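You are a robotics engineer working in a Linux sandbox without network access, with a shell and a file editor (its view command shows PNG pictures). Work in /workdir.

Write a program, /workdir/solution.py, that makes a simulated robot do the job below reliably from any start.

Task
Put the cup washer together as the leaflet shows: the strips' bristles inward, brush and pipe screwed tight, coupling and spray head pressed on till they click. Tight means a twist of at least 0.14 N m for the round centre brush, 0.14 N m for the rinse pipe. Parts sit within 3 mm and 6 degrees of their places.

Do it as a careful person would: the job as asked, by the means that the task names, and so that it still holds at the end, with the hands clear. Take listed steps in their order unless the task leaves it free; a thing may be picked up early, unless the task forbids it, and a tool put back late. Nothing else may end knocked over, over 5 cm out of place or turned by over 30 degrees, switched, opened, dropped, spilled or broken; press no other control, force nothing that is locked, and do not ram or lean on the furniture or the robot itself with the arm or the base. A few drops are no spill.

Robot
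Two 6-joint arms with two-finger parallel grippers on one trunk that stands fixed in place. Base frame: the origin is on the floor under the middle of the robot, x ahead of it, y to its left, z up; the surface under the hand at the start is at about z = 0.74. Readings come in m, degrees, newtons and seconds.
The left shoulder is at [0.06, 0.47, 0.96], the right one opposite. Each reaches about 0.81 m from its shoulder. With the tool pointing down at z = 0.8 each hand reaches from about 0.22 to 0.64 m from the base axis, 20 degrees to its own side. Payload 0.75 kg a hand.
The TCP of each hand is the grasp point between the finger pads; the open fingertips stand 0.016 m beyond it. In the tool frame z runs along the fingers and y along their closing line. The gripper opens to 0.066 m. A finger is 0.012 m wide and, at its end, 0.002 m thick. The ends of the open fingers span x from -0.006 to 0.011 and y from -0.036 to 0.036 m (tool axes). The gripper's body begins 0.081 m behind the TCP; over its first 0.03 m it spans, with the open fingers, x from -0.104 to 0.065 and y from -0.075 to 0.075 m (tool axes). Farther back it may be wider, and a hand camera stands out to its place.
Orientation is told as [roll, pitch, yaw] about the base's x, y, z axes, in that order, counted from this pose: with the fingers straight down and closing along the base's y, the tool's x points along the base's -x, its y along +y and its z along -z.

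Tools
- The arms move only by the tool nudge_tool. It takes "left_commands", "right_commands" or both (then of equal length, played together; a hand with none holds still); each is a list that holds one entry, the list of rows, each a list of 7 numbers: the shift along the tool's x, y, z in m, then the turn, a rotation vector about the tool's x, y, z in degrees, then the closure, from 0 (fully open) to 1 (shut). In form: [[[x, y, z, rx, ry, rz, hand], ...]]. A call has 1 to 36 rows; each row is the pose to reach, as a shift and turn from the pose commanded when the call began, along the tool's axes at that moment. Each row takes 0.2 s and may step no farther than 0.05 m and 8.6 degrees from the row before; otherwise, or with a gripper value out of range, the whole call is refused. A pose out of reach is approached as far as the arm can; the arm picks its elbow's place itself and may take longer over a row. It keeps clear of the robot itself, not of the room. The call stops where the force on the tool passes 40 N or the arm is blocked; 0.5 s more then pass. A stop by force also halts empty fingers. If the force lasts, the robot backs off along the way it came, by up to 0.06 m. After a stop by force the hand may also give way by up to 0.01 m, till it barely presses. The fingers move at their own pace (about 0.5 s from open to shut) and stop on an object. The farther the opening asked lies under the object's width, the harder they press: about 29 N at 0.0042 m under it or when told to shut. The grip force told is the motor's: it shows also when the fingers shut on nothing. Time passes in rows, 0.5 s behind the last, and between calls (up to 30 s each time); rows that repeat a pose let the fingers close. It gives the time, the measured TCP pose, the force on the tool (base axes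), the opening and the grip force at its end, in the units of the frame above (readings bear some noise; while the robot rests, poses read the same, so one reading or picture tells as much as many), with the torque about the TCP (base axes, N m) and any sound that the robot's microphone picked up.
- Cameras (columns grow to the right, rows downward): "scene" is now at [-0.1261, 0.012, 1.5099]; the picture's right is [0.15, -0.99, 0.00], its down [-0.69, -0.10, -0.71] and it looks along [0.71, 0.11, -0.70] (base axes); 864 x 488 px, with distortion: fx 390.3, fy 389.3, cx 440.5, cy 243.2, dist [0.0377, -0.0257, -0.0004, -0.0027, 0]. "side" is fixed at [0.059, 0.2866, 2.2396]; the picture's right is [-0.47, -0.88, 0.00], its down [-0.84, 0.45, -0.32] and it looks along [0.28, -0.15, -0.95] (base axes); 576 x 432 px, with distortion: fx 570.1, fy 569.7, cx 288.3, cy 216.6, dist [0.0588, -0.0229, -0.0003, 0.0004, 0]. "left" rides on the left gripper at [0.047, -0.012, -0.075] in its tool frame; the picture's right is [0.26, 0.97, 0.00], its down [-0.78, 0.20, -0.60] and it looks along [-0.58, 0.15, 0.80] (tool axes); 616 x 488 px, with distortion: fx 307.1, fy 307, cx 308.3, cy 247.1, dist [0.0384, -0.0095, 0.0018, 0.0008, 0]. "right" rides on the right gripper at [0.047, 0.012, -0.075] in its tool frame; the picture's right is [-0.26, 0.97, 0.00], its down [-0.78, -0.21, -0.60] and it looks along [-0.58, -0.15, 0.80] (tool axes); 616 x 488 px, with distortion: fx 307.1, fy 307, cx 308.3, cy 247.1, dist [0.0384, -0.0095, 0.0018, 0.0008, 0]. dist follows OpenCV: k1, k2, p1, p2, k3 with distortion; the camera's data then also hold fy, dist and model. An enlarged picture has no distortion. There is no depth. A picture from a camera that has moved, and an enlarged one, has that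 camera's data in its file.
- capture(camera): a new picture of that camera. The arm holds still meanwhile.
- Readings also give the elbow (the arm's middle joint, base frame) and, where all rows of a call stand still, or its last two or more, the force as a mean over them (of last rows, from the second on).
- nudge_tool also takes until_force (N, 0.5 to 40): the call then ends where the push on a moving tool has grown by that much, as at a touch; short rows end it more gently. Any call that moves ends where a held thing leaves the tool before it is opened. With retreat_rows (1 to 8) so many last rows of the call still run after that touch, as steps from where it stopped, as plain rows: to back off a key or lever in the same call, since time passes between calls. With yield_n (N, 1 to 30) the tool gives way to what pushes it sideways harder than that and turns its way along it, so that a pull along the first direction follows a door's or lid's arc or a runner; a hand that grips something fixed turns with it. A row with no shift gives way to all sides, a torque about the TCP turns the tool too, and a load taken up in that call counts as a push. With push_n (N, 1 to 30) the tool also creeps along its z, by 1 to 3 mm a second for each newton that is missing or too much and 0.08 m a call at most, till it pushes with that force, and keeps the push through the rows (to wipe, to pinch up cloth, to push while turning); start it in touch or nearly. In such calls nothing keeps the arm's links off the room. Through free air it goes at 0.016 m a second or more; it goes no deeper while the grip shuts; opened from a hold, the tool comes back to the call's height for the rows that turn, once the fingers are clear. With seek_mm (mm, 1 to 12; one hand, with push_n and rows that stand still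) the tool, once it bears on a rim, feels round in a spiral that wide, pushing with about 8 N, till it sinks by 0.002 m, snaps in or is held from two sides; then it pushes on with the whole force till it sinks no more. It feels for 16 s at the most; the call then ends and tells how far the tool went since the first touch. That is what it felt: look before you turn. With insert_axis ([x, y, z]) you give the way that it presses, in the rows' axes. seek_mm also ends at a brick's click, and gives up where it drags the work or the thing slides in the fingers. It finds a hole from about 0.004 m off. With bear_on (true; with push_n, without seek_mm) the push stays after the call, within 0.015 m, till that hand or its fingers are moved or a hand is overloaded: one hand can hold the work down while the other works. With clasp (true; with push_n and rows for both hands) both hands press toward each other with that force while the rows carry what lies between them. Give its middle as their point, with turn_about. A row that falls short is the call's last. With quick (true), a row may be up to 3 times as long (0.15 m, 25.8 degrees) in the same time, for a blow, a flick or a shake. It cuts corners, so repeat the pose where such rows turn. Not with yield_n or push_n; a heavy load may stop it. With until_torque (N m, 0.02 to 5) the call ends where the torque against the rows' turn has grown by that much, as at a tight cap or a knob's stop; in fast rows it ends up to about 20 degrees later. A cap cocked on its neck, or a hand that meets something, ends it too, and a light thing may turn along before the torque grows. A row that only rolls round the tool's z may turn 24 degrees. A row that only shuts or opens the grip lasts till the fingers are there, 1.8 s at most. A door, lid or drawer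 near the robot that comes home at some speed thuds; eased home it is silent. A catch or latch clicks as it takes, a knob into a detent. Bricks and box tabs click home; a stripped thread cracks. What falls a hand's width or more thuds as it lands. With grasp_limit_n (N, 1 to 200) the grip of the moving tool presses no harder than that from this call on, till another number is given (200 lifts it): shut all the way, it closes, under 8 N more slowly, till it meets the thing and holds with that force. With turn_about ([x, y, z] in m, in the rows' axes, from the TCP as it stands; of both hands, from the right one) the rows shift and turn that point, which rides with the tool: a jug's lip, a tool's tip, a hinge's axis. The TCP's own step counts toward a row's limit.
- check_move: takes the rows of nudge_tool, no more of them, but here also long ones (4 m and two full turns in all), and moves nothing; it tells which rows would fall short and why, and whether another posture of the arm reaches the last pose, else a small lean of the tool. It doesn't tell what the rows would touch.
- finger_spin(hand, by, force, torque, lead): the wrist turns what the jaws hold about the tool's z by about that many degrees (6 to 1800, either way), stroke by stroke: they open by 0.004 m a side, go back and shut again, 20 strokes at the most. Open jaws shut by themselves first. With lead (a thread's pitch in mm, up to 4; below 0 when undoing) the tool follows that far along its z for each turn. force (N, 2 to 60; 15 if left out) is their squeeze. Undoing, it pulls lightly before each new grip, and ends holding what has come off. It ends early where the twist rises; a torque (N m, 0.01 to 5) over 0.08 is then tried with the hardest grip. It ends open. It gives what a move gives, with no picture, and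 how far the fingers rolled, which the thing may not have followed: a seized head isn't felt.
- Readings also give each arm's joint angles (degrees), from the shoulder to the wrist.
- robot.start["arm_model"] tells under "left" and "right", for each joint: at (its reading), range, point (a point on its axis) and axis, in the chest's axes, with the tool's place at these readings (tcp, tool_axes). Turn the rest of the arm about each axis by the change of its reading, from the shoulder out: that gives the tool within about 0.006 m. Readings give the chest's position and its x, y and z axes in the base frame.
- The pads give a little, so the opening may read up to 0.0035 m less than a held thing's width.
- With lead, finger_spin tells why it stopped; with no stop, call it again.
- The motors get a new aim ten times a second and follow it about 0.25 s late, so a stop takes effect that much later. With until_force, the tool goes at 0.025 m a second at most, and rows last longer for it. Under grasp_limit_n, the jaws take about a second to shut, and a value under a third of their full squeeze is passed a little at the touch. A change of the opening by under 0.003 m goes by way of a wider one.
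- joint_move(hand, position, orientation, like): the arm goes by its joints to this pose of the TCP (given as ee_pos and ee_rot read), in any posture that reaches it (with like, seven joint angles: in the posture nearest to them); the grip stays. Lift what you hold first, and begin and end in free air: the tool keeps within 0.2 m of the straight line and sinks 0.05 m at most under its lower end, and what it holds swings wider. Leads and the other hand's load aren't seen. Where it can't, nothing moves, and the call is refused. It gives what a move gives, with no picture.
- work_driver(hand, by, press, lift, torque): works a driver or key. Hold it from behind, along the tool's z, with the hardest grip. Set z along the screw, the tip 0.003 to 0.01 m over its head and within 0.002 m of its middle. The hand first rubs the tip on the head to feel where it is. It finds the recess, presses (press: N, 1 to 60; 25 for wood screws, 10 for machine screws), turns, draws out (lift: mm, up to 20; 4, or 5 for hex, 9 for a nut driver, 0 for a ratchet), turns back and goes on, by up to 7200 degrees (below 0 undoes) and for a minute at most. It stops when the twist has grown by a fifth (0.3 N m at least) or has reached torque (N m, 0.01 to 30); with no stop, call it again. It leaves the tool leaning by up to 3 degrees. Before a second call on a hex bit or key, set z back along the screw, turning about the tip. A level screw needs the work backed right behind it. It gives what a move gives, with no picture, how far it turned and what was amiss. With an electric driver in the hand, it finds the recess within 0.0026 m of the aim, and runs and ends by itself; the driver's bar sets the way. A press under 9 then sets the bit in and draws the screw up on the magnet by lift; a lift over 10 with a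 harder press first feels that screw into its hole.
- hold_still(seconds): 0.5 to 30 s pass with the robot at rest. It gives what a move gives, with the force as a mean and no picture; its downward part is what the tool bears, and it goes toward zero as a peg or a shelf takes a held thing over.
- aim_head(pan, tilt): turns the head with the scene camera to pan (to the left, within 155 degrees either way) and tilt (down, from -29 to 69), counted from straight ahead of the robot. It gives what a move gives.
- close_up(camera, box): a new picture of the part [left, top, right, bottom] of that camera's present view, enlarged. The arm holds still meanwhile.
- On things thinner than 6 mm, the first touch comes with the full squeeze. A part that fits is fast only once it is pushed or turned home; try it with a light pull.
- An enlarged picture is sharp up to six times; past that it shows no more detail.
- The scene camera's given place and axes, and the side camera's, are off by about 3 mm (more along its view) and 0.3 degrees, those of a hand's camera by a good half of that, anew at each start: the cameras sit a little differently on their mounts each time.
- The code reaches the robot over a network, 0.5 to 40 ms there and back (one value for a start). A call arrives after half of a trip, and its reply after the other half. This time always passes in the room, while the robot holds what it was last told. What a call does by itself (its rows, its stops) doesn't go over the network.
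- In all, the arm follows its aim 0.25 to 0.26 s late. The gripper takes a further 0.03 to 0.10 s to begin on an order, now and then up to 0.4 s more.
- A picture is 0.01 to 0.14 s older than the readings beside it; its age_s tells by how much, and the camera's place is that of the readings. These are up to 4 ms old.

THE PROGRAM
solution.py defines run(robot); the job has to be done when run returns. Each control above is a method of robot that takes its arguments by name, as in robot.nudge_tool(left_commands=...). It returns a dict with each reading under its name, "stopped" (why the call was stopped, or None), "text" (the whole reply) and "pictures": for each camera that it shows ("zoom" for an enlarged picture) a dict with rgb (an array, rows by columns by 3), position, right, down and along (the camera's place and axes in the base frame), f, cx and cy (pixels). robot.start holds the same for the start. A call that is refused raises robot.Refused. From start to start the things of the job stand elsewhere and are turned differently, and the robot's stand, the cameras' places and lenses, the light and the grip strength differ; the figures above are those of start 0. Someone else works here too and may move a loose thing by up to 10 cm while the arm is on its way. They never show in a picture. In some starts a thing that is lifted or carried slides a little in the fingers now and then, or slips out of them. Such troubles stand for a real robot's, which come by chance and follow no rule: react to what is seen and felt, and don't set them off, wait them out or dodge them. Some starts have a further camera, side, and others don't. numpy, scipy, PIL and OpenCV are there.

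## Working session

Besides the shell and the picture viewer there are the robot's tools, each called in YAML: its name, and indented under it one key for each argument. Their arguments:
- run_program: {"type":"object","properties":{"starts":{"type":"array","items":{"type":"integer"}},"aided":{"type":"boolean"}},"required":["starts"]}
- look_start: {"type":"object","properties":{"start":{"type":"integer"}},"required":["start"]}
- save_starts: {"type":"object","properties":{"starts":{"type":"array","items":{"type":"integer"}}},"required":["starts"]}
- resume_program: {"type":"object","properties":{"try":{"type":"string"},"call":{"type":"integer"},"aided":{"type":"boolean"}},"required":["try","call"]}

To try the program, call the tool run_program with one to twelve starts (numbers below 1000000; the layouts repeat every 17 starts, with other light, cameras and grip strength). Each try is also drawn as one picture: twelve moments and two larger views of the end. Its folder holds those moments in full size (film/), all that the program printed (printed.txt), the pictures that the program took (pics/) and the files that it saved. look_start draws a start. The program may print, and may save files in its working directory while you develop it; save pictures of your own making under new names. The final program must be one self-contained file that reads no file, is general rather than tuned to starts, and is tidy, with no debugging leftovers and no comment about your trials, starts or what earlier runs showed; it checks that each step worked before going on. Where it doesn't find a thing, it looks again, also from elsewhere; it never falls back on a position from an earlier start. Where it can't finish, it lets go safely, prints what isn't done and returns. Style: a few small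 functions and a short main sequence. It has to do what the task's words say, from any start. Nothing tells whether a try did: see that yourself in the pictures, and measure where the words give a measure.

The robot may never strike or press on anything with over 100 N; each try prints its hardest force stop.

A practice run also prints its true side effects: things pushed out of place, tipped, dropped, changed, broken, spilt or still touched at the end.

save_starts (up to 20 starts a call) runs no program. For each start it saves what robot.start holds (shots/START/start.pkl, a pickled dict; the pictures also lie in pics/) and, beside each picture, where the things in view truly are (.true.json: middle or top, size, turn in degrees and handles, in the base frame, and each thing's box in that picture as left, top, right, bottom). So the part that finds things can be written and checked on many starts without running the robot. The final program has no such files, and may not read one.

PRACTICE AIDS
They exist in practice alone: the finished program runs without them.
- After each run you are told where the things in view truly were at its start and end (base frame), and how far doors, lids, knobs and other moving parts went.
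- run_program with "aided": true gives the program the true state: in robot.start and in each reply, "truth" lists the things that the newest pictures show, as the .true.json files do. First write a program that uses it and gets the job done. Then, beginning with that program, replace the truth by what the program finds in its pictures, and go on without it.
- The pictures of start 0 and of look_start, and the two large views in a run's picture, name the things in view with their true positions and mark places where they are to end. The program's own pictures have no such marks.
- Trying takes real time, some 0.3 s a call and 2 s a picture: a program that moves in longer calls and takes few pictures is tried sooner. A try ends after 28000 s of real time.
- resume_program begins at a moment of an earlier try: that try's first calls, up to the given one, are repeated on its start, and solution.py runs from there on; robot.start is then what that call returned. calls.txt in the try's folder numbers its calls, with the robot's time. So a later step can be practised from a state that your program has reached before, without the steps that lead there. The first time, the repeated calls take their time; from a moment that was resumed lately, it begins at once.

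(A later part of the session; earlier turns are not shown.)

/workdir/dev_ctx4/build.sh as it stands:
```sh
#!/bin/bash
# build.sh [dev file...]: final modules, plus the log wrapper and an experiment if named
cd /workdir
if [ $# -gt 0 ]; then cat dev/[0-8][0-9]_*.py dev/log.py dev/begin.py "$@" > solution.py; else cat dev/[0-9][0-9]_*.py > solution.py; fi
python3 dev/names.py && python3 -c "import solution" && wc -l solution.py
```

```bash
cd /workdir && cat dev/55_find.py
```

```text
# ---------------------------------------------------------------- finding things on the table

PITCH = 0.004
SURE = 0.72
GRID = np.stack(np.meshgrid(np.arange(0.16, 0.86, PITCH), np.arange(-0.52, 0.68, PITCH), TABLE, indexing="ij"), -1)[:, :, 0]
TONES = {  # redness, blueness and brightness against the table's wood
    "wood": (0, 0.02, -0.2), "grey": (-0.22, 0.28, 0), "dark": (-0.25, 0.3, -1.35), "orange": (0.42, -0.2, -0.75),
    "brass": (-0.04, -0.35, -0.1), "red": (0.8, 0.18, -0.88), "green": (-0.85, -0.17, -0.15), "yellow": (-0.15, -0.65, 0.3),
}
MARKS = {  # points of each part by their tone, the large parts first
    "ring": {"grey": 57 * ring_of(8) + 32 * UP},
    "brush": {"red": np.outer((132, 145), UP), "dark": np.outer((25, 50, 75), UP)},
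    "strip": {"grey": np.outer((126, 135), UP), "dark": [(12, 0, 35), (12, 0, 65), (12, 0, 95)]},
    "rest": {"green": np.vstack([22 * ring_of(4), 38 * ring_of(4)]) + 4 * UP},
    "pipe": {"brass": np.outer((0, 8), UP), "grey": np.outer((50, 80, 110), UP)},
    "coupling": {"brass": np.outer((0, 10, 20, 30, 45), UP)},
    "cage": {"orange": np.outer((0, 6, 12, 18), UP), "grey": np.outer((38,), UP)},
    "head": {"yellow": np.outer((2, 10, 18), UP)},
    "sieve": {"grey": np.vstack([np.outer((12, 24), UP), 10 * ring_of(4) + 4 * UP])},
    "sleeve": {"grey": np.vstack([np.outer((0, 6), UP), 10 * ring_of(4) + 24 * UP])},
}
FALLEN = {"cage": (90, 180), "sieve": (111,), "coupling": (103,), "brush": (90,), "strip": (-90, 90), "pipe": (93,),
          "sleeve": (90,), "head": (90,)}  # the pitches at which a part can lie


def is_blue(colours):
    red, green, blue = np.moveaxis(colours.astype(float), -1, 0)
    return (blue > 1.45 * red + 4) & (blue > green)


def washer_outline(view, mounted):
    """Likely poses of the washer, from the largest blue patch in a view of the whole table."""
    mask = is_blue(cv2.resize(view.rgb, view.size // 3, interpolation=cv2.INTER_AREA)).astype(np.uint8)
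    mask = cv2.morphologyEx(mask, cv2.MORPH_CLOSE, np.ones((3, 3)))
    count, labels, stats, middles = cv2.connectedComponentsWithStats(cv2.morphologyEx(mask, cv2.MORPH_OPEN, np.ones((3, 3))))
    if count < 2:
        return []
    largest = 1 + stats[1:, cv2.CC_STAT_AREA].argmax()
    mask, middle, guesses = labels == largest, view.on_plane(3 * middles[largest], TABLE + 0.05), []

    def blue_of(pose):
        covers = [view.silhouette(part.shape, pose @ part.seat, 3) for part in mounted if part.name == "ring"]
        return view.silhouette(WASHER, pose, 3) > sum(covers)

    for yaw in range(0, 360, 10):
        pose = shift(*middle[:2], TABLE) @ turn(z=yaw)
        if blue_of(pose).any():
            pose = shift(*(middle - view.on_plane(3 * np.argwhere(blue_of(pose)).mean(0)[::-1], TABLE + 0.05))) @ pose
            guesses.append(((blue_of(pose) & mask).sum() / (blue_of(pose) | mask).sum(), pose))
    return [pose for _, pose in sorted(guesses, key=lambda guess: -guess[0])[:6]]


def find_washer(cell):
    """Measure the washer's place with the head camera, looking for it anew if it is not where it was."""
    rig, mounted = cell.rig, [part for part in cell.parts if part.seated]
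    rig.doubt(0.002)
    for tilt in (50, 44, 56, 50):
        if rig.state[-1].any() and rig.lock(rig.look("scene", around(WASHER, rig.washer, 0.06)), cell.hands() + cell.bodies()):
            return
        park_both(cell)
        cell.robot.aim_head(pan=0, tilt=tilt)
        view, fits = rig.look("scene"), []
        for pose in washer_outline(view, mounted):
            others = [(part.shape, pose @ part.seat) for part in mounted]
            fits.append(fit(rig.shape, pose, view, doubt_of([20, 20, 0, 0, 0, 8]), pose[:3, 3], others,
                            spreads=(9, 9, 6, 6, 4, 3, 2, 1.5)))
        if fits:
            rig.place_washer(max(fits, key=lambda result: result.share).pose)
    raise Trouble("the washer is not seen")


def around(shape, pose, margin):
    return np.vstack([shape.corners(pose) + margin * step for step in ring_of(4)])


def likeness(view):
    """For each tone, a picture of how well the view's pixels match it."""
    pixels = view.project(GRID[35:135:2, 40:245:2])
    colours = sample(view.blurred(0.7), pixels)[view.frames(pixels)] + 12
    warmth = colours[:, 0] / colours[:, 2]
    wood = np.median(colours[warmth >= np.percentile(warmth, 30)], 0)
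    red, green, blue = np.moveaxis(np.log((view.blurred(0.7) + 12) / wood), -1, 0)
    tones = np.dstack([red - green, blue - green, green])
    match = {name: np.exp(-0.5 * (norm((tones - tone) / (0.16, 0.16, 0.6)) ** 2)) for name, tone in TONES.items()}
    total = sum(match.values()) + 0.02
    return {name: (value / total).astype(np.float32) for name, value in match.items()}


def covered(view, bodies):
    """The pixels that show these bodies."""
    mask = sum((view.silhouette(shape, pose) for shape, pose in bodies), np.zeros(view.size[::-1], np.uint8))
    return cv2.dilate(mask, np.ones((7, 7))) > 0


def restings(part, fallen):
    """The ways in which a part can rest on the table, each turned about the vertical as often as makes a difference."""
    upright = [turn(z=yaw) @ shift(z=part.kind.stand * MM) for yaw in range(0, 360 // part.kind.folds, 15)]
    lying = [shift(z=-part.shape.corners(turn(y=pitch))[:, 2].min()) @ turn(y=pitch) for pitch in FALLEN.get(part.name, ())]
    return [upright] + [[turn(z=yaw) @ pose for yaw in range(0, 360, 20)] for pose in lying if fallen]


def tone_score(part, view, match, pose, places):
    """How well the tones at a part's marks, and not those beside it, match for a pose shifted to each place."""
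    def matched(tone, points):
        pixels = view.project(places + points[:, None, None])
        return np.array([sample(match[tone], table) for table in pixels]) * view.frames(pixels)

    marks = {tone: apply(pose, MM * np.array(points)) for tone, points in MARKS[part.name].items()}
    main, aside = next(iter(marks)), (part.radius + 0.008) * view.pose[:3, 0]
    beside = matched(main, marks[main].mean(0) + np.array([aside, -aside]))
    return np.vstack([matched(tone, points) for tone, points in marks.items()]).mean(0) - 0.25 * beside.mean(0)


def edge_score(part, view, pose, places):
    """How well the part's edges match for a pose shifted to each place."""
    middle = view.on_plane(view.size / 2, TABLE)
    points, _, normals = visible_edges(part.shape, shift(*middle) @ pose, view)
    pick = np.linspace(0, len(points), 50, endpoint=False).astype(int)
    return view.agreement(view.project(places[:, None] + points[pick] - middle), normals[pick], 2.0).mean(1) if len(points) else 0


def guesses(cell, part, view, match, poses):
    """A few places on the table or the washer's deck, with a turn among the poses, where the part may be."""
    on_deck = WASHER.distance(apply(inv(cell.rig.washer), GRID + 0.02 * UP)) < 0
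    ground = GRID + DECK * MM * UP * on_deck[..., None]
    scores = np.zeros((len(poses), *GRID.shape[:2]))
    for score, pose in zip(scores, poses):
        allowed = cell.table if pose[2, 2] < 0.7 else ~on_deck | (part.kind.stand == 0)
        tones = tone_score(part, view, match, pose, ground) * allowed
        likely = tones >= max(np.percentile(tones, 96), min(tones.max(), 0.2))
        score[likely] = tones[likely] + 2 * edge_score(part, view, pose, ground[likely])
    best, turns = scores.max(0), scores.argmax(0)
    peaks = map(tuple, np.argwhere((best == cv2.dilate(best, np.ones((7, 7)))) & (best > 0.3)))
    return [shift(*ground[peak]) @ poses[turns[peak]] for peak in sorted(peaks, key=lambda peak: -best[peak])[:4]]


def loose_doubt(part, pose, reach):
    """The doubt and the pivot for fitting a loose part that is within about reach millimetres of a pose."""
    lean = 2 if pose[2, 3] > TABLE + 0.008 else 0.2
    yaw = 6 if part.kind.folds < 24 or pose[2, 2] < 0.7 else 0
    return doubt_of([reach, reach, 1.5 + part.kind.stand / 8, lean, lean, yaw]), apply(pose, part.kind.tips * MM * UP)


def bristle_shade(pose, view):
    """How much darker than a strip's upper end the picture is where its bristles would show."""
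    bar, bristles = (view.silhouette(Shape().hull(cloud / MM), pose) > 0 for cloud in SHAPES["strip"].clouds)
    shown = bristles & ~bar if apply(inv(pose), view.pose[:3, 3])[0] < 0 else bristles
    end = sample(view.blurred(1.0), view.project(apply(pose, [[0.132 * UP]]))).sum()
    return np.log((0.8 * end + 30) / (view.blurred(1.0)[shown].sum(-1) + 30)).sum() / (bristles.sum() + 1)


def is_reversed(part, pose, view):
    """A strip's edges look alike from both sides: whether its bristles are on the other one."""
    return part.name == "strip" and bristle_shade(pose @ turn(z=180), view) > bristle_shade(pose, view) + 0.1


def recognise(cell, part, pose, view, match):
    """Fit a loose part near a pose. Returns how sure that is, by its edges and tones, and the fitted pose."""
    pose = pose @ turn(z=180 * is_reversed(part, pose, view))
    found = fit(part.shape, pose, view, *loose_doubt(part, pose, 4), cell.solids(part), spreads=(5, 4, 3, 2, 1.5, 1.5))
    tones = tone_score(part, view, match, found.pose, np.zeros((1, 1, 3))).item()
    shown = view.shows(part.shape.corners(found.pose), cell.solids(part)).mean()
    decoy = any(name == part.name and norm(place - found.pose[:3, 3]) < 0.02 for name, place in cell.decoys)
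    score = found.share * min(1.5 * shown, 1) + min(tones, 0.6) / 2 - 0.25 * decoy
    note("guess", view, part.shape, found.pose, found.share, part.name, tones, shown, score)
    return score, found.pose


def detect(cell, part, views, fallen):
    """The pose of a part in one of the (view, likeness) pairs; or None."""
    found, known = [], [(other.shape, other.pose) for other in cell.loose() if other.pose is not None]
    for view, match in views:
        taken = covered(view, known)
        match = {tone: np.where(taken, np.minimum(match[tone], 0.25), match[tone]) for tone in MARKS[part.name]}
        for poses in restings(part, fallen):
            found += [recognise(cell, part, pose, view, match) for pose in guesses(cell, part, view, match, poses)]
    score, pose = max(found, key=lambda option: option[0] + 0.1 * option[1][2, 2], default=(0, None))
    return pose if score > SURE else None


def lookout(cell, arm, point):
    """A hand camera's view of the table around a point, which also calibrates that arm."""
    way = unit((point - SHOULDER[arm.side]) * (1, 1, 0))
    arm.follow(swing(arm, raised(arm.side, tool_at(point - 0.14 * way, bearing(way), 12), ALOFT - point[2])))
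    view = cell.rig.look(arm.side)
    cell.rig.lock(view, cell.bodies())
    park(arm)
    return view


def lookouts(cell):
    """Views from the empty hands: of the washer, of what it hides from the head, and of the table's front."""
    washer = cell.rig.washer[:3, 3]
    for point in (washer, washer + (0.2, 0, 0), np.array([0.3, 0, TABLE])):
        for arm in cell.arms.values():
            if not arm.hold:
                yield lookout(cell, arm, point)


def measure_room(cell, views):
    """For each point of the grid, how far it is from anything but bare table, the washer and the loose parts."""
    bare = np.zeros(GRID.shape[:2], np.uint8)
    for view, match in views:
        known = covered(view, [(WASHER, cell.rig.washer), *cell.bodies()])
        pixels = view.project(GRID)
        bare |= (sample(np.maximum(match["wood"], known), pixels) > 0.35) & view.frames(pixels)
    bare = cv2.morphologyEx(bare, cv2.MORPH_CLOSE, np.ones((5, 5)))
    for shape, pose in (part.stand for part in cell.parts if part.stand):
        bare[shape.distance(apply(inv(pose), GRID + MM * UP)) < 0] = 0
    return PITCH * cv2.distanceTransform(bare, cv2.DIST_L2, 5)


def place_found(part, pose):
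    part.pose = pose
    if pose is not None and part.kind.stand and not part.lying:
        part.stand = Shape().tube(36, 0, 34 if part.name == "strip" else 16), shift(*pose[:2, 3], TABLE)


def is_gone(cell, part, views):
    """Whether the views look on the part's place and do not show it there."""
    middle = part.shape.corners(part.pose).mean(0, keepdims=True)
    scores = [recognise(cell, part, part.pose, *pair)[0] for pair in views if pair[0].shows(middle, cell.solids(part))[0]]
    return max(scores, default=1) < SURE - 0.1


def survey(cell, fallen=False):
    """Find the washer, the loose parts and the free room: from the head and, for what is missing, from the hands."""
    find_washer(cell)
    held = [arm.hold.part for arm in cell.arms.values() if arm.hold]
    parts = [part for name in MARKS for part in cell.loose() if part.name == name and part not in held]
    tiles = [[(x, y, z) for x, z in ((0.22, TABLE), (0.75, TABLE + 0.18)) for y in ys] for ys in ((0, 0.6), (-0.46, 0.14))]
    views = [(view, likeness(view)) for view in (cell.rig.look("scene", tile) for tile in tiles)]
    for part in parts:
        if part.pose is not None and is_gone(cell, part, views):
            part.pose = None
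    for part in parts:
        if part.pose is None:
            place_found(part, detect(cell, part, views, fallen))
    cell.room = measure_room(cell, views)
    cell.table |= cell.room > 0
    others = lookouts(cell)
    while any(part.pose is None for part in parts) and (view := next(others, None)):
        for part in parts:
            if part.pose is None:
                place_found(part, detect(cell, part, [(view, likeness(view))], fallen))
```

```bash
cd /workdir && cat dev/60_skills.py dev/70_fasten.py
```

```text
# ---------------------------------------------------------------- picking up and putting down

def spot(cell, part, side, reach):
    """Find a loose part anew with a hand's camera, within about reach millimetres."""
    view = cell.rig.look(side, around(part.shape, part.pose, reach * MM + 0.01), least=0.5)
    found = search(part.shape, part.pose, view, *loose_doubt(part, part.pose, reach), cell.solids(part))
    note("spot", view, part.shape, found.pose, found.share, gap(part.pose, found.pose))
    if found.share < SEEN:
        cell.decoys.append((part.name, part.pose[:3, 3]))
        part.pose = part.stand = None
        raise Trouble(f"the {part.name} is not where it was seen")
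    part.pose = found.pose
    if is_reversed(part, found.pose, view):
        part.pose = found.pose @ turn(z=180)
        raise Trouble(f"the {part.name} faces the other way")


def spot_on_washer(cell, part, side, reach):
    """Find the washer anew with a hand's camera, and with it something that is on it."""
    rig, on_washer = cell.rig, inv(cell.rig.washer) @ part.pose
    rig.doubt(0.1 * reach * MM)
    if not rig.lock(rig.look(side), cell.bodies()):
        raise Trouble("the washer is not where it was seen")
    part.pose = rig.washer @ on_washer


def take(cell, hold, limit=200):
    """Bring the open fingers round the part, guided by the hand's camera, and shut them."""
    arm, part = hold.arm, hold.part
    arm.closure = 1 - (hold.width + GAPE) / OPENING
    top = part.shape.corners(part.pose)[:, 2].max() - apply(part.pose @ hold.grasp, (0.004, 0, 0.016))[2]
    come_over(arm, raised(arm.side, part.pose @ hold.grasp, top + 0.02))
    for reach in (10, 3, 3):
        before = part.pose
        (spot_on_washer if part.done else spot)(cell, part, arm.side, reach)
        if reach < 10 and norm(((part.pose - before) @ hold.grasp)[:2, 3]) < 0.002:
            break
        arm.settle(raised(arm.side, part.pose @ hold.grasp, min(top + 0.002, 0.05)), 0.002)
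    if arm.settle(part.pose @ hold.grasp, 0.0013, 6) > 0.003:
        raise Trouble(f"the fingers do not get round the {part.name}")
    hold.grasp, arm.clicked = inv(part.pose) @ arm.pose, False
    arm.grip(0, limit)
    note("took", arm.side, part.name, arm.width, hold.width)
    if not hold.firm:
        raise Trouble(f"the fingers missed the {part.name}")


def pick(cell, hold):
    arm, part, draw = hold.arm, hold.part, pull(cell, hold.part)
    take(cell, hold)
    arm.hold, hold.origin, part.pose = hold, part.pose, None
    arm.line(raised(arm.side, arm.pose, draw), 0.008)
    rise(arm, hold.load)


def slide(arm, goal):
    """Lower the hand to a pose, giving way sideways, or till what it holds goes no deeper. Returns the height that is left."""
    step, force = 0.008, 0
    while (height := arm.pose[2, 3] - goal[2, 3]) > 0.001 and force < 10:
        goal, step = shift(*(arm.pose - goal)[:2, 3] / 2) @ goal, min(step, height)
        arm.line(shift(z=height - step) @ goal, 0.007, push=-force * UP)
        sunk = height - (arm.pose[2, 3] - goal[2, 3])
        note("slid", round(height * 1e3, 1), round(step * 1e3, 1), force, round(sunk * 1e3, 1))
        force, step = force + 3 * (sunk < step / 2), np.clip(2 * sunk, 0.003, 0.025)
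    return height


def let_go(hold):
    """Open the fingers without a jolt and draw them off a little."""
    arm = hold.arm
    arm.relax()
    arm.grip(hold.width + GAPE / 2)
    arm.hold = None
    arm.line(raised(arm.side, arm.pose, 0.025))


def set_down(hold, pose):
    arm, goal = hold.arm, pose @ hold.grasp
    come_over(arm, raised(arm.side, goal, 0.03), hold.load)
    arm.settle(shift(z=0.006 + hold.part.kind.stand * MM) @ goal)
    slide(arm, shift(z=-0.002) @ goal)
    let_go(hold)
    hold.part.pose = pose
    park(arm)


# ---------------------------------------------------------------- putting a part in its seat

def watch(cell, hold):
    """Bring the other hand to where its camera sees the held part and its seat from the side."""
    arm, rig, foot, options = cell.other(hold.arm), cell.rig, hold.pose[:3, 3], []
    lens, held, others = rig.lenses[arm.side], (hold.part.shape, hold.pose), cell.hands(arm.side) + cell.bodies()
    sightline = bearing(foot - (hold.arm.pose @ rig.mounts[hold.arm.side])[:3, 3])
    for aside, distance, tilt in itertools.product(range(-45, 46, 15), (0.28, 0.36), (10, 25, 40)):
        heading = bearing(foot - SHOULDER[arm.side]) + aside
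        pose = tool_at((*foot[:2], ALOFT + 0.03), heading, 0) @ shift(x=distance) @ turn(y=-tilt)
        apart = norm(apply(hold.arm.pose, np.outer((0, -0.1, -0.2), UP))[:, None] - apply(pose, np.outer((0, -0.1), UP))).min()
        if leeway(arm.side, pose) > 3 and apart > 0.24 and pose[0, 3] > 0.16:
            lens.pose = pose @ rig.mounts[arm.side]
            part_edges = visible_edges(*held, lens, [(rig.shape, rig.washer), *others])[0]
            seat_edges = visible_edges(rig.shape, rig.washer, lens, [held, *others])[0]
            seen = np.sqrt(len(part_edges) * (norm(seat_edges - foot) < 0.07).sum())
            options.append((seen * abs(np.sin(np.radians(heading - sightline))) * (1 + tilt / 200) / distance ** 0.5, pose))
    if options:
        arm.follow(swing(arm, max(options, key=lambda option: option[0])[1]))


def is_missing(part, pose, view, others):
    """Whether the washer's blue shows where the part should."""
    marks = apply(pose, MM * np.vstack(list(MARKS[part.name].values())))
    blue = is_blue(sample(view.blurred(1.0), view.project(marks)[None]))[0][view.shows(marks, others)]
    return 2 * blue.sum() > len(blue)


def refine(cell, part, pose, doubt, pivot, cameras):
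    """Fit a part near the washer in one camera after another. Returns its pose and whether any of them saw it."""
    rig, on_washer, seen = cell.rig, inv(cell.rig.washer) @ pose, False
    for name in cameras:
        view = rig.look(name, around(part.shape, rig.washer @ on_washer, 0.05), 0.17 if name == "scene" else 0.25)
        others = cell.hands(name) + cell.bodies(part)
        if rig.lock(view, [(part.shape, rig.washer @ on_washer), *others]):
            others.append((rig.shape, rig.washer))
            found = search(part.shape, rig.washer @ on_washer, view, doubt, pivot, others)
            note("refine", view, part.shape, found.pose, found.share, gap(rig.washer @ on_washer, found.pose), "BLUE" * int(is_missing(part, found.pose, view, others)))
            if found.share > SEEN and not is_missing(part, found.pose, view, others):
                on_washer, doubt, seen = inv(rig.washer) @ found.pose, found.doubt + doubt_of([0.3] * 3 + [0.1] * 3), True
    return rig.washer @ on_washer, seen


def in_fingers(hold, view, hand):
    """Fit the held part in its own hand's view, allowing for more of a slide if it does not fit at once."""
    skew, fits = 3 if hold.part.name == "ring" else 1, []
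    for scale in (1, 3):
        doubt = doubt_of([2.5 * scale, 1.5, 2.5 * scale, skew, 2 * scale, 1.5], hand[:3, :3])
        fits.append(search(hold.part.shape, hand @ inv(hold.grasp), view, doubt, hand[:3, 3]))
        if fits[0].share > 0.5:
            break
    found = max(fits, key=lambda result: result.share)
    note("held", view, hold.part.shape, found.pose, found.share, gap(hand @ inv(hold.grasp), found.pose))
    if found.share < SEEN or not hold.firm:
        raise Trouble(f"the {hold.part.name} is not seen in the fingers")
    return found


def sight(cell, hold):
    """Measure the held part against the washer, with the cameras of both hands and of the head. Returns its pose."""
    arm, part, rig = hold.arm, hold.part, cell.rig
    near = rig.look(arm.side, np.vstack([around(part.shape, shift(z=z) @ hold.pose, 0.04) for z in (0, -0.03)]), least=0.6)
    hand = near.pose @ inv(rig.camera_in_hand(arm.side))
    found = in_fingers(hold, near, hand)
    in_camera, pivot = inv(near.pose) @ found.pose, hand[:3, 3]
    rig.doubt(0.001)
    locked = rig.lock(near, [(part.shape, found.pose), *cell.bodies()])
    camera = inv(rig.washer) @ near.pose
    doubt = 4 * (found.doubt + repivot(near.doubt, pivot - near.pose[:3, 3])) + doubt_of([0.4] * 3 + [0.2] * 3)
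    pose, seen = refine(cell, part, near.pose @ in_camera, doubt, pivot, (cell.other(arm).side, "scene"))
    if not (locked or seen):
        raise Trouble("the washer is not where it was seen")
    hold.grasp = inv(pose) @ rig.washer @ camera @ inv(rig.camera_in_hand(arm.side))
    note("=", inv(cell.seat(part)) @ pose)
    return pose


def line_up(cell, hold, height):
    """Hover with the part so high over its seat. Returns the hand's pose that would seat it."""
    for _ in range(5):
        pose = sight(cell, hold)
        seat = cell.seat(hold.part) @ hold.spin
        seated, error = seat @ inv(pose) @ hold.arm.pose, gap(pose, shift(z=height) @ seat)
        if norm(error[:3]) < 0.004 and norm(error[3:]) < 1.5:
            return seated
        if leeway(hold.arm.side, shift(z=height) @ seated) < -3:
            break
        hold.arm.settle(shift(z=height) @ seated)
    raise Trouble(f"the {hold.part.name} can't be lined up with its seat")


def enter(hold, seated):
    """Lower the part gently into the mouth of its seat. Tells whether it went in."""
    arm, mouth = hold.arm, shift(z=hold.part.kind.mouth * MM) @ seated
    arm.settle(shift(z=0.003) @ mouth, 0.0008, 6)
    arm.line(shift(z=-0.002) @ mouth, 0.002, NO_PUSH)
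    for force in (2, 4, 6):
        if arm.pose[2, 3] > mouth[2, 3] - 0.004:
            arm.press(force, 0.002)
    note("entered", gap(mouth, arm.pose))
    return arm.pose[2, 3] < mouth[2, 3] - 0.003


def in_channel(cell, hold):
    """Whether a strip that has gone down a little is in its channel, and not beside it."""
    error = inv(cell.seat(hold.part)) @ sight(cell, hold)
    return norm(error[:2, 3]) < 0.004


def insert(cell, hold):
    """Bring the held part over its seat, line it up and slide it in, feeling round the measured place if need be."""
    arm, part = hold.arm, hold.part
    hover = (part.kind.mouth + part.kind.shaft + 5) * MM
    find_washer(cell)
    come_over(arm, raised(arm.side, cell.seat(part) @ hold.spin @ hold.grasp, hover + 0.02), hold.load)
    watch(cell, hold)
    for attempt in range(15):
        if attempt % 3 == 0:
            aim = line_up(cell, hold, hover)
        seated = shift(*0.0006 * np.sqrt(max(attempt - 1, 0)) * turn(z=137.5 * attempt)[:3, 0]) @ aim
        if part.kind.shaft:
            arm.settle(shift(z=hover) @ seated)
        if enter(hold, seated) and (part.name != "strip" or in_channel(cell, hold)) and slide(arm, seated) < 0.015:
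            return
        arm.line(shift(z=hover) @ seated, push=NO_PUSH)
    raise Trouble(f"the {part.name} does not go in")


def misfit(cell, part, seat):
    """How far the part is from a pose in the washer's frame, as a share of what is allowed."""
    error = inv(cell.rig.washer @ seat) @ part.pose
    turned = abs(wrap(bearing(error[:3, 0]), 360 / part.kind.folds)) * (part.kind.folds < 24)
    point = part.kind.tips * MM * UP
    return max(norm(apply(error, point) - point) / 0.003, np.degrees(np.arccos(min(error[2, 2], 1))) / 5, turned / 5)


def inspect(cell, part, seat, cameras):
    """Measure a part that was let go, and tell whether it sits at this pose in the washer's frame."""
    cell.rig.doubt(0.001)
    pose = cell.rig.washer @ seat
    doubt = doubt_of([2, 2, 4, 3, 3, 4 * (part.kind.folds < 24)])
    pose, seen = refine(cell, part, pose, doubt, part.shape.corners(pose).mean(0), cameras)
    part.pose = pose if seen else None
    note("inspected", inv(cell.rig.washer @ seat) @ pose, seen and round(misfit(cell, part, seat), 2))
    return seen and misfit(cell, part, seat) < 1


# ---------------------------------------------------------------- pressing and screwing

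CLICKING, THREADED = ("coupling", "head"), ("brush", "pipe")
TWIST = 0.28  # N m at which the fingers are to slip on a tight part
ROLL = 150


def press_home(hold):
    """Press the held part down, harder each time, till it clicks or the hand strays. Tells whether it clicked."""
    arm, start = hold.arm, hold.arm.pose
    for force in (8, 13, 18, 23):
        strayed = gap(start, arm.pose)
        if arm.clicked or norm(strayed[:2]) > 0.004 or norm(strayed[3:]) > 3:
            break
        arm.press(force)
        note("pressed", force, gap(start, arm.pose), arm.clicked)
    return arm.clicked


def holds_fast(hold):
    """Try the held part with a light pull."""
    arm = hold.arm
    arm.relax()
    start = arm.pose
    arm.press(-5, -0.002)
    fast = arm.pose[2, 3] - start[2, 3] < 0.003
    note("pulled", gap(start, arm.pose))
    slide(arm, start)
    return fast


def click(cell, part):
    """Take a seated part afresh, as upright as may be, and press it on."""
    hold = hold_to_move(cell, part)
    if not hold:
        cell.want_nearer()
        raise Trouble(f"the {part.name} is out of reach")
    take(cell, hold)
    part.seated = press_home(hold) or holds_fast(hold)
    let_go(hold)
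    if not part.seated:
        raise Trouble(f"the {part.name} does not click")


def hold_upright(cell, part):
    """A hold along a seated part's axis, with the wrist rolled back for a long stroke."""
    side, grasp = nearest_side(part.pose[:3, 3]), pinch(part.kind.tips * MM * UP, 0, 0) @ shift(x=0.003)
    start = forward(side, np.r_[inverse(side, part.pose @ grasp)[:5], -ROLL])
    if norm(gap(start, part.pose @ grasp)[:3]) > 0.001 or leeway(side, shift(z=0.01) @ start) < 0:
        cell.want_nearer()
        raise Trouble(f"the {part.name} is out of reach for screwing")
    part.pose = start @ inv(grasp)
    return Hold(cell.arms[side], part, grasp, part.kind.width * MM, np.eye(4))


def screw(cell, part):
    """Turn a seated part by strokes of the wrist till two in a row meet its stop, and see that it has gone down."""
    hold = hold_upright(cell, part)
    arm, squeeze, stops = hold.arm, 2 * TWIST / hold.width, []
    take(cell, hold, squeeze)
    start = arm.pose
    while True:
        arm.send([np.r_[arm.aim[:5], ROLL]], until_torque=0.1)
        note("stroke", round(arm.read[5]), gap(start, arm.pose)[:3] * 1e3, arm.width, arm.reply[arm.side + "_moment"], bool(arm.reply["stopped"]))
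        stops.append(bool(arm.reply["stopped"]))
        if stops[-2:] == [True, True] or len(stops) == 8:
            break
        arm.grip(hold.width + GAPE / 2)
        arm.follow([inverse(arm.side, start)])
        if norm(gap(arm.pose, start)[:3]) > 0.0015:
            arm.settle(start, 0.0015)
        arm.grip(0, squeeze)
    let_go(hold)
    if not inspect(cell, part, shift(z=-part.kind.home * MM) @ part.seat, (arm.side, "scene")):
        raise Trouble(f"the {part.name} is not screwed down")
    park(arm)
    arm.reset(arm.home)


def tighten_nut(cell):
    """The pipe is too thin for a firm twist: turn it by its nut till the fingers slip."""
    nut = cell.fixture("nut")
    motion = twist(np.r_[0, 0, 0, 0, 0, -30], nut.pose[:3, 3])
    hold = hold_to_move(cell, nut, motion)
    note("nut", hold is not None)
    if hold:
        take(cell, hold, 2 * TWIST / hold.width)
        hold.arm.line(twist(np.r_[0, 0, 0, 0, 0, -30], nut.pose[:3, 3]) @ hold.arm.pose, push=NO_PUSH)
        note("turned", hold.arm.reply[hold.arm.side + "_moment"])
        let_go(hold)


def fasten(cell, part):
    part.pose = cell.seat(part)
    if part.name in THREADED:
        screw(cell, part)
    else:
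        click(cell, part)
    if part.name == "pipe":
        tighten_nut(cell)
```

```bash
cd /workdir && cat dev/75_tow.py dev/90_main.py dev/log.py dev/build.sh
```

```text
# ---------------------------------------------------------------- sliding the washer within reach

SPANS = {  # how far a seat may be from the shoulder that brings its part, and from the nearer shoulder
    "cage": (1, 0.65), "sieve": (1, 0.65), "coupling": (1, 0.61), "brush": (0.68, 0.555), "strip": (0.52, 1),
    "ring": (0.6, 1), "pipe": (0.63, 0.555), "sleeve": (1, 0.585), "rest": (1, 0.585), "head": (1, 0.585),
}
SLACK = 0.012
HALF_PLATE = 0.148 + 0.08j
DRAG_CENTRE, GYRATION = -0.01, 0.11  # of the friction under the washer
WAYS = 0.02 * np.exp(2j * np.pi * np.arange(24) / 24)
OUTLINE = np.concatenate([np.linspace(a, b, 7, endpoint=False) for a, b in itertools.pairwise(
    (HALF_PLATE, -HALF_PLATE.conjugate(), -HALF_PLATE, HALF_PLATE.conjugate(), HALF_PLATE))])


def flat(point):
    """A point of the table as a complex number; a place of the washer is two such, its origin and its x axis."""
    return point[..., 0] + 1j * point[..., 1]


def plate_gap(origin, axis, points):
    local = (points - origin) / axis
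    return np.hypot((abs(local.real) - HALF_PLATE.real).clip(0), (abs(local.imag) - HALF_PLATE.imag).clip(0))


def span(origin, axis, part, side):
    """How far a part's seat is from a shoulder, and somewhat farther if the pot stands between them."""
    seat, pot = flat(part.seat[:3, 3]), complex(*POT) * MM
    way = (flat(SHOULDER[side]) - origin) / axis - seat
    if abs(seat - pot) < 0.06:
        return abs(way + seat - pot)
    return abs(way) + 0.08 * np.clip(2 * np.cos(np.angle(way / (pot - seat))) - 0.8, 0, 1)


def overreach(part, origin, axis):
    """By how much places of the washer put a part's seat too far from the shoulders, or the pot too near the part."""
    spans, (bring, work) = {side: span(origin, axis, part, side) for side in SHOULDER}, SPANS[part.name]
    over = np.minimum(*spans.values()) - work
    if part.pose is not None and not part.seated:
        side, place = nearest_side(part.pose[:3, 3]), flat(part.pose[:3, 3])
        way = flat(SHOULDER[side]) - place
        wrist = place + way / abs(way) * np.clip(abs(way) - 0.56, 0, 0.13)
        crowding = 0.12 - abs(origin + axis * complex(*POT) * MM - wrist) - bool(part.kind.stand)
        over = np.maximum(np.maximum(over, crowding), spans[side] - bring)
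    return over


def hardship(cell, origin, axis):
    """How badly places of the washer suit the next step and, less so, the later ones."""
    steps = {part.name: part for part in cell.parts if not part.done}.values()
    overs = [(overreach(part, origin, axis) + cell.caution * (k == 0)).clip(0) for k, part in enumerate(steps)]
    return sum((2 * over + 0.25 * (over > SLACK / 2)) * (1 if k else 4) for k, over in enumerate(overs))


@dataclass
class Tow:
    """A series of pulls on the washer."""
    score: float
    effort: float
    trail: list  # the washer's places along the way
    legs: list  # the hitch of each pull and the place where it ends
    struck: np.ndarray  # which of the loose parts stand in the way


def room_at(cell, points):
    rows, columns = (((axis - first) / PITCH).round().astype(int).clip(0, size - 1) for axis, first, size in
                     zip((points.real, points.imag), GRID[0, 0], GRID.shape))
    return cell.room[rows, columns]


def pulls(origin, axis, hitch):
    """The places, step by step, of the washer as it trails a hitch that is pulled in each of the ways."""
    places = [(origin + 0 * WAYS, axis + 0 * WAYS)]
    for _ in range(6):
        origin, axis = places[-1]
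        lever = axis * (hitch - DRAG_CENTRE)
        turned = axis * np.exp(1j * (lever.conj() * WAYS).imag / (GYRATION ** 2 + abs(lever) ** 2))
        places.append((origin + WAYS + (axis - turned) * hitch, turned))
    return np.swapaxes(places, 0, 1)


def longer_tows(cell, tow, hitch, parts):
    """The tows that add one pull by this hitch."""
    origins, axes = pulls(*tow.trail[-1], flat(hitch.seat[:3, 3]))
    room = room_at(cell, origins[..., None] + axes[..., None] * OUTLINE)
    reach = np.min([np.maximum.accumulate(span(origins, axes, hitch, side)) for side in SHOULDER], 0)
    able = np.logical_and.accumulate((room >= np.minimum(room[0] - 0.003, 0.018).clip(min(room[0].min(), 0.008))).all(-1)) & (reach < 0.7)
    gaps = plate_gap(origins[..., None], axes[..., None], flat(np.array([part.pose[:3, 3] for part in parts]).reshape(-1, 3)))
    needs = np.minimum(np.array([part.radius + 0.022 for part in parts]), gaps[0] - 0.002)
    struck = np.logical_or.accumulate(gaps < needs) | tow.struck
    efforts = tow.effort + 0.08 + 0.02 * np.arange(len(origins))[:, None] + (reach - 0.6).clip(0)
    scores = efforts + struck @ np.array([5 if part.kind.stand else 0.1 + part.radius for part in parts]) + hardship(cell, origins, axes)
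    for step, way in np.argwhere(able[1:]) + (1, 0):
        trail = list(zip(origins[1:step + 1, way], axes[1:step + 1, way]))
        yield Tow(scores[step, way], efforts[step, way], tow.trail + trail, tow.legs + [(hitch, trail[-1])], struck[step, way])


def hitches(cell):
    """What the washer can be pulled by, with the parts that are on it by now."""
    seated, done = {part.name for part in cell.parts if part.seated}, {part.name for part in cell.parts if part.done}
    usable = {"socket": True, "boss": "pipe" not in seated, "nipple": "coupling" not in seated, "coupling": "coupling" in done}
    return [cell.fixture(name) for name in usable if usable[name]]


def washer_place(cell):
    return flat(cell.rig.washer[:3, 3]), flat(cell.rig.washer[:3, 0])


def is_barred(cell, hitch, place):
    return any(name == hitch.name and norm(np.subtract(place, other) * (1, 0.15)) < 0.04 for name, other in cell.barred)


def plan_tow(cell, parts):
    """The best tow, by a beam search; it has no legs if none is worth it."""
    place = washer_place(cell)
    best = Tow(hardship(cell, *place), 0, [place], [], np.zeros(len(parts), bool))
    beam, usable = [best], hitches(cell)
    for _ in range(8):
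        tows = [longer for tow in beam if tow.effort + 0.1 < best.score for hitch in usable
                if not is_barred(cell, hitch, tow.trail[-1]) for longer in longer_tows(cell, tow, hitch, parts)]
        distinct = {}
        for tow in sorted(tows, key=lambda tow: tow.score):
            origin, axis = tow.trail[-1]
            distinct.setdefault((round(origin.real / 0.03), round(origin.imag / 0.03), round(np.angle(axis) / 0.2)), tow)
        beam = list(distinct.values())[:80]
        best = min([best, *beam[:1]], key=lambda tow: tow.score)
    return best


def drag(arm, motion):
    """Lead the hand through a level motion in short stretches, pulling as hard as it takes to keep up."""
    start = arm.pose
    way = gap(start, motion @ start)
    count, force = int(norm(way[:3]) / 0.021) + 1, 8 * unit(way[:3])
    for stretch in range(1, count + 4):
        goal = twist(way * min(stretch / count, 1), start[:3, 3]) @ start
        arm.line(goal, 0.007, force + 2 * UP)
        short = (goal - arm.pose)[:3, 3] * (1, 1, 0)
        note("dragged", gap(goal, arm.pose), force, arm.width)
        if stretch >= count and short @ unit(way[:3]) < 0.005 or arm.width < 0.005:
            return
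        force = force + 250 * short
        force *= min(25 / norm(force), 1)


def tow_by(cell, hitch, place):
    """Slide the washer to a place by a hitch. Tells whether a hand could take hold of it for that."""
    origin, axis = place
    goal = shift(origin.real, origin.imag, cell.rig.washer[2, 3]) @ turn(z=np.angle(axis, deg=True))
    motion = goal @ inv(cell.rig.washer)
    hold = hold_to_move(cell, hitch, motion)
    if hold:
        take(cell, hold)
        on_washer = inv(cell.rig.washer) @ hold.pose
        with contextlib.suppress(Trouble):
            drag(hold.arm, motion)
        cell.rig.place_washer(hold.pose @ inv(on_washer))
        let_go(hold)
        park(hold.arm)
        hold.arm.reset(hold.arm.home)
        find_washer(cell)
        note("towed", gap(goal, cell.rig.washer))
    return bool(hold)


def free_places(cell, part, resting, trail):
    """Poses for a part on the open table, clear of the washer's trail, that suit both its taker and its mounter."""
    corners = part.shape.corners(resting)
    middle, spots = flat(corners.mean(0)), flat(GRID[::3, ::3]).ravel()
    radius = abs(flat(corners) - middle).max()
    gaps = [room_at(cell, spots) + 0.008, *(plate_gap(*place, spots) for place in trail)]
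    gaps += [abs(spots[:, None] - flat(other.shape.corners(other.pose))).min(1) for other in cell.loose()
             if other is not part and other.pose is not None]
    spare, (origin, axis) = np.min(gaps, 0) - radius - 0.028, trail[-1]
    mounter = min(SHOULDER, key=lambda side: span(origin, axis, part, side))
    taker, mounter = (abs(spots - flat(SHOULDER[side])) for side in (nearest_side(part.pose[:3, 3]), mounter))
    cost = 2 * (taker - 0.56).clip(0) + 4 * (mounter - 0.55).clip(0) - 2 * spare.clip(None, 0.03)
    cost = np.where((spare > 0) & (np.minimum(taker, mounter) > 0.27), cost + 0.3 * abs(spots - flat(part.pose[:3, 3])), np.inf)
    for _ in range(5):
        if cost.min() < np.inf:
            best = spots[cost.argmin()]
            cost[abs(spots - best) < 0.05] = np.inf
            yield shift((best - middle).real, (best - middle).imag, TABLE) @ resting


def move_aside(cell, part, trail):
    """Put a loose part out of the way and handier, upright or else with its top toward the robot. Tells whether a hand could."""
    outward = bearing(part.pose[:3, 3] - SHOULDER[nearest_side(part.pose[:3, 3])])
    lying = [turn(z=outward + 180 * (pose[0, 2] > 0)) @ pose for pose, *_ in restings(part, True)[1:]]
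    for resting in [np.eye(4)] * (part.name not in ("strip", "brush")) + lying[:1] * int(part.lying):
        for goal in free_places(cell, part, resting, trail):
            if hold := hold_to_carry(cell, part, goal):
                note("aside", part.name, hold.arm.side, goal[:2, 3])
                pick(cell, hold)
                set_down(hold, goal @ hold.spin)
                return True
    return False


def bring_near(cell, part):
    """Slide the washer till the hands can reach a part's seat, first clearing loose parts out of its way."""
    cell.barred = []
    for _ in range(16):
        if overreach(part, *washer_place(cell)) + cell.caution < SLACK:
            return
        parts = [loose for loose in cell.loose() if loose.pose is not None]
        tow = plan_tow(cell, parts)
        note("plan", round(tow.score, 2), [hitch.name for hitch, _ in tow.legs], len(tow.trail), [p.name for p, s in zip(parts, tow.struck) if s])
        if not tow.legs:
            return
        if tow.struck.any():
            if not move_aside(cell, parts[tow.struck.argmax()], tow.trail):
                raise Trouble("a part is in the washer's way")
        elif not tow_by(cell, *tow.legs[0]):
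            cell.barred.append((tow.legs[0][0].name, tow.trail[0]))


# ---------------------------------------------------------------- the job

ATTEMPTS = 8


def share_out_strips(cell):
    """Give each loose strip the channel that lets the arm do all of them most easily."""
    strips = [part for part in cell.loose() if part.name == "strip" and part.pose is not None]

    def ease(strip, seat):
        side, grasps = nearest_side(strip.pose[:3, 3]), np.array([grasp for grasp, *_ in strip.grasps()])
        ends = (strip.pose, shift(z=0.035) @ strip.pose, cell.rig.washer @ seat, shift(z=0.135) @ cell.rig.washer @ seat)
        return np.min([leeway(side, end @ grasps) for end in ends], 0).max()

    seats = [strip.seat for strip in strips]
    table = np.array([[ease(strip, seat) for seat in seats] for strip in strips])
    order = max(itertools.permutations(range(len(strips))), key=lambda order: sorted(table[range(len(strips)), order]))
    for strip, channel in zip(strips, order):
        strip.seat = seats[channel]


def fetch(cell, part):
    """Pick a part up so that the same hand can seat it; where none can, set it down handier or bring the washer nearer."""
    if part.pose is None:
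        raise Trouble(f"the {part.name} is not seen")
    for attempt in range(5):
        bring_near(cell, part)
        if part.name == "strip":
            share_out_strips(cell)
        if hold := hold_to_carry(cell, part, cell.seat(part), (part.kind.mouth + part.kind.shaft + 12) * MM):
            note("hold", part.name, hold.arm.side, round(np.degrees(np.arccos(-hold.grasp[2, 2]))), hold.width)
            pick(cell, hold)
            return hold
        if attempt % 2 or not move_aside(cell, part, [washer_place(cell)]):
            cell.want_nearer()
    raise Trouble(f"no hand can bring the {part.name} to its seat")


def seat(cell, part):
    """Put a part in its seat, press it on if it is one that clicks, and see that it stays there."""
    hold, clicked = cell.held() or fetch(cell, part), False
    try:
        insert(cell, hold)
        clicked = part.name in CLICKING and press_home(hold)
    except Trouble:
        if hold.firm or norm((hold.pose - cell.seat(part))[:2, 3]) > 0.01:
            raise
    let_go(hold)
    place = part.seat @ hold.spin
    sits = clicked or inspect(cell, part, place, (hold.arm.side, cell.other(hold.arm).side, "scene"))
    park_both(cell)
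    if not (sits or inspect(cell, part, place, ("scene",))):
        raise Trouble(f"the {part.name} does not sit in its place")
    part.seated, part.done = True, clicked or not part.kind.home


def mount(cell, part):
    """One step of the leaflet."""
    note("STEP", part.name)
    if not part.seated:
        seat(cell, part)
    if not part.done:
        bring_near(cell, part)
        fasten(cell, part)
        park_both(cell)
    part.seat, part.done, cell.caution = shift(z=-part.kind.home * MM) @ part.seat, True, 0.0
    if part.name == "pipe":
        cell.rig.shape = WASHER_WITH_PIPE


def clear_hands(cell, keep=lambda part: False):
    """Take both hands home; a part that is still held goes back where it came from, unless it is to be kept."""
    for arm in cell.arms.values():
        arm.relax()
        if not arm.hold or arm.width < 0.003:
            arm.hold = None
            arm.grip(max(arm.width + GAPE / 2, 0.02) if arm.closure == 1 else arm.width)
    park_both(cell)
    hold = cell.held()
    if hold and not (hold.firm and keep(hold.part)):
        set_down(hold, hold.origin)
    for arm in cell.arms.values():
        arm.reset(shift(z=0.04 * bool(arm.hold)) @ arm.home)


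def set_up(cell):
    """Find the washer, calibrate both arms on it and find the parts."""
    for arm in cell.arms.values():
        arm.reset(arm.home)
    find_washer(cell)
    for arm in cell.arms.values():
        lookout(cell, arm, cell.rig.washer[:3, 3])
    survey(cell)


def persist(cell, step, *arguments):
    """Do a step; after any trouble clear the hands, look round and try again. Tells whether it was done."""
    for attempt in range(ATTEMPTS):
        try:
            if attempt:
                clear_hands(cell, keep=lambda part: part.kind.stand and part in arguments)
                survey(cell, fallen=True)
            step(cell, *arguments)
            return True
        except (Trouble, cell.robot.Refused) as trouble:
            print("Trouble:", trouble)
    return False


def run(robot):
    cell = Cell(robot)
    if persist(cell, set_up) and all(persist(cell, mount, part) for part in cell.parts):
        print("The cup washer is put together.")
        return
    try:
        clear_hands(cell)
    except (Trouble, robot.Refused) as trouble:
        print("The hands could not be cleared:", trouble)
    print("Not done:", ", ".join(part.name for part in cell.parts if not part.done))


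import pickle, time, traceback
class Log:
    def __init__(self, robot):
        self.robot, self.start, self.Refused, self.log, self.t = robot, robot.start, robot.Refused, [], 0
        self.add('start', {}, robot.start)
    def add(self, name, kw, r):
        d = {k: v for k, v in r.items() if k != 'pictures'}
        d['pictures'] = {c: {k: v for k, v in p.items() if k != 'rgb'} for c, p in (r.get('pictures') or {}).items()}
        self.t = r.get('t', self.t)
        if 'CELL' in globals(): d['rig'] = CELL.rig.state.copy(); d['bias'] = {s: a.bias.copy() for s, a in CELL.arms.items()}
        self.log.append((name, kw, d))
        if r.get('stopped') and 'until_torque' not in kw: note('STOPPED', r['stopped'])
        if 'heard' in r.get('text', ''): note('HEARD', r['text'][r['text'].index('heard'):][:40].split('\n')[0])
    def __getattr__(self, name):
        def call(**kw):
            r = getattr(self.robot, name)(**kw)
            self.add(name, kw, r)
            return r
        return call
    def save(self):
        pickle.dump(self.log, open('log.pkl', 'wb')); pickle.dump(NOTES, open('notes.pkl', 'wb')); open('detail.txt', 'w').write('\n'.join(LINES) + '\n')
np.set_printoptions(precision=2, suppress=True, linewidth=200, formatter={'float': lambda x: f'{x:.3g}' if abs(x) < 100 else f'{x:.0f}'})
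NOTES, LINES = [], []
def fmt(x):
    if isinstance(x, np.ndarray) and x.shape == (6,): return str(np.round(x * [1e3, 1e3, 1e3, 1, 1, 1], 1))
    if isinstance(x, np.ndarray) and x.shape == (4, 4): return f'{np.round(1e3 * x[:3, 3], 1)} lean {np.degrees(x[:2, 2]).round(1)} yaw {bearing(x[:3, 0]):.0f}'
    return f'{x:.3g}' if isinstance(x, float) else str(x)
def note(tag, *a):
    n = len(LOG.log) - 1
    if a and isinstance(a[0], View):
        view, shape, pose, share = a[:4]
        name = {id(v): k for k, v in {**SHAPES, 'washer': WASHER, 'washer+': WASHER_WITH_PIPE}.items()}.get(id(shape), '?')
        NOTES.append(dict(tag=tag, n=view.n, name=name, cam=view.pose, pose=pose, share=share, camera=view.name, width=view.opening, hand=view.hand and view.hand[1], extra=a[4:]))
        if tag == 'guess': return
        a = (view.name[0], name, f'{share:.2f}', *a[4:])
    LINES.append(f'{n} t{LOG.t:.0f} {tag} ' + ' '.join(map(fmt, a)))
    if tag == 'STEP': LOG.save()
_look, _Cell, _run, _print = Rig.look, Cell, run, print
def look(self, name, *a, **k):
    view = _look(self, name, *a, **k)
    view.n, view.opening = len(LOG.log) - 1, self.arms[name].width if name in self.arms else None
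    return view
Rig.look = look
def Cell(robot):
    global CELL
    CELL = _Cell(robot)
    return CELL
def print(*a):
    note('PRINT', *a); _print(len(LOG.log) - 1, *a)
def run(robot):
    global LOG
    LOG = Log(robot); t0 = time.process_time()
    try: globals().get('experiment', _run)(LOG)
    except Exception: _print(traceback.format_exc()[-900:]); note('CRASH', traceback.format_exc())
    finally: note('END', f'cpu {time.process_time() - t0:.0f}'); LOG.save()
#!/bin/bash
# build.sh final | dev [experiment.py]
cd /workdir
if [ "$1" = final ]; then cat dev/[0-9][0-9]_*.py | grep -v '^ *note(' > solution.py; else cat dev/[0-9][0-9]_*.py dev/log.py $2 > solution.py; fi
python3 dev/names.py && python3 -c "import solution" && wc -l solution.py
```

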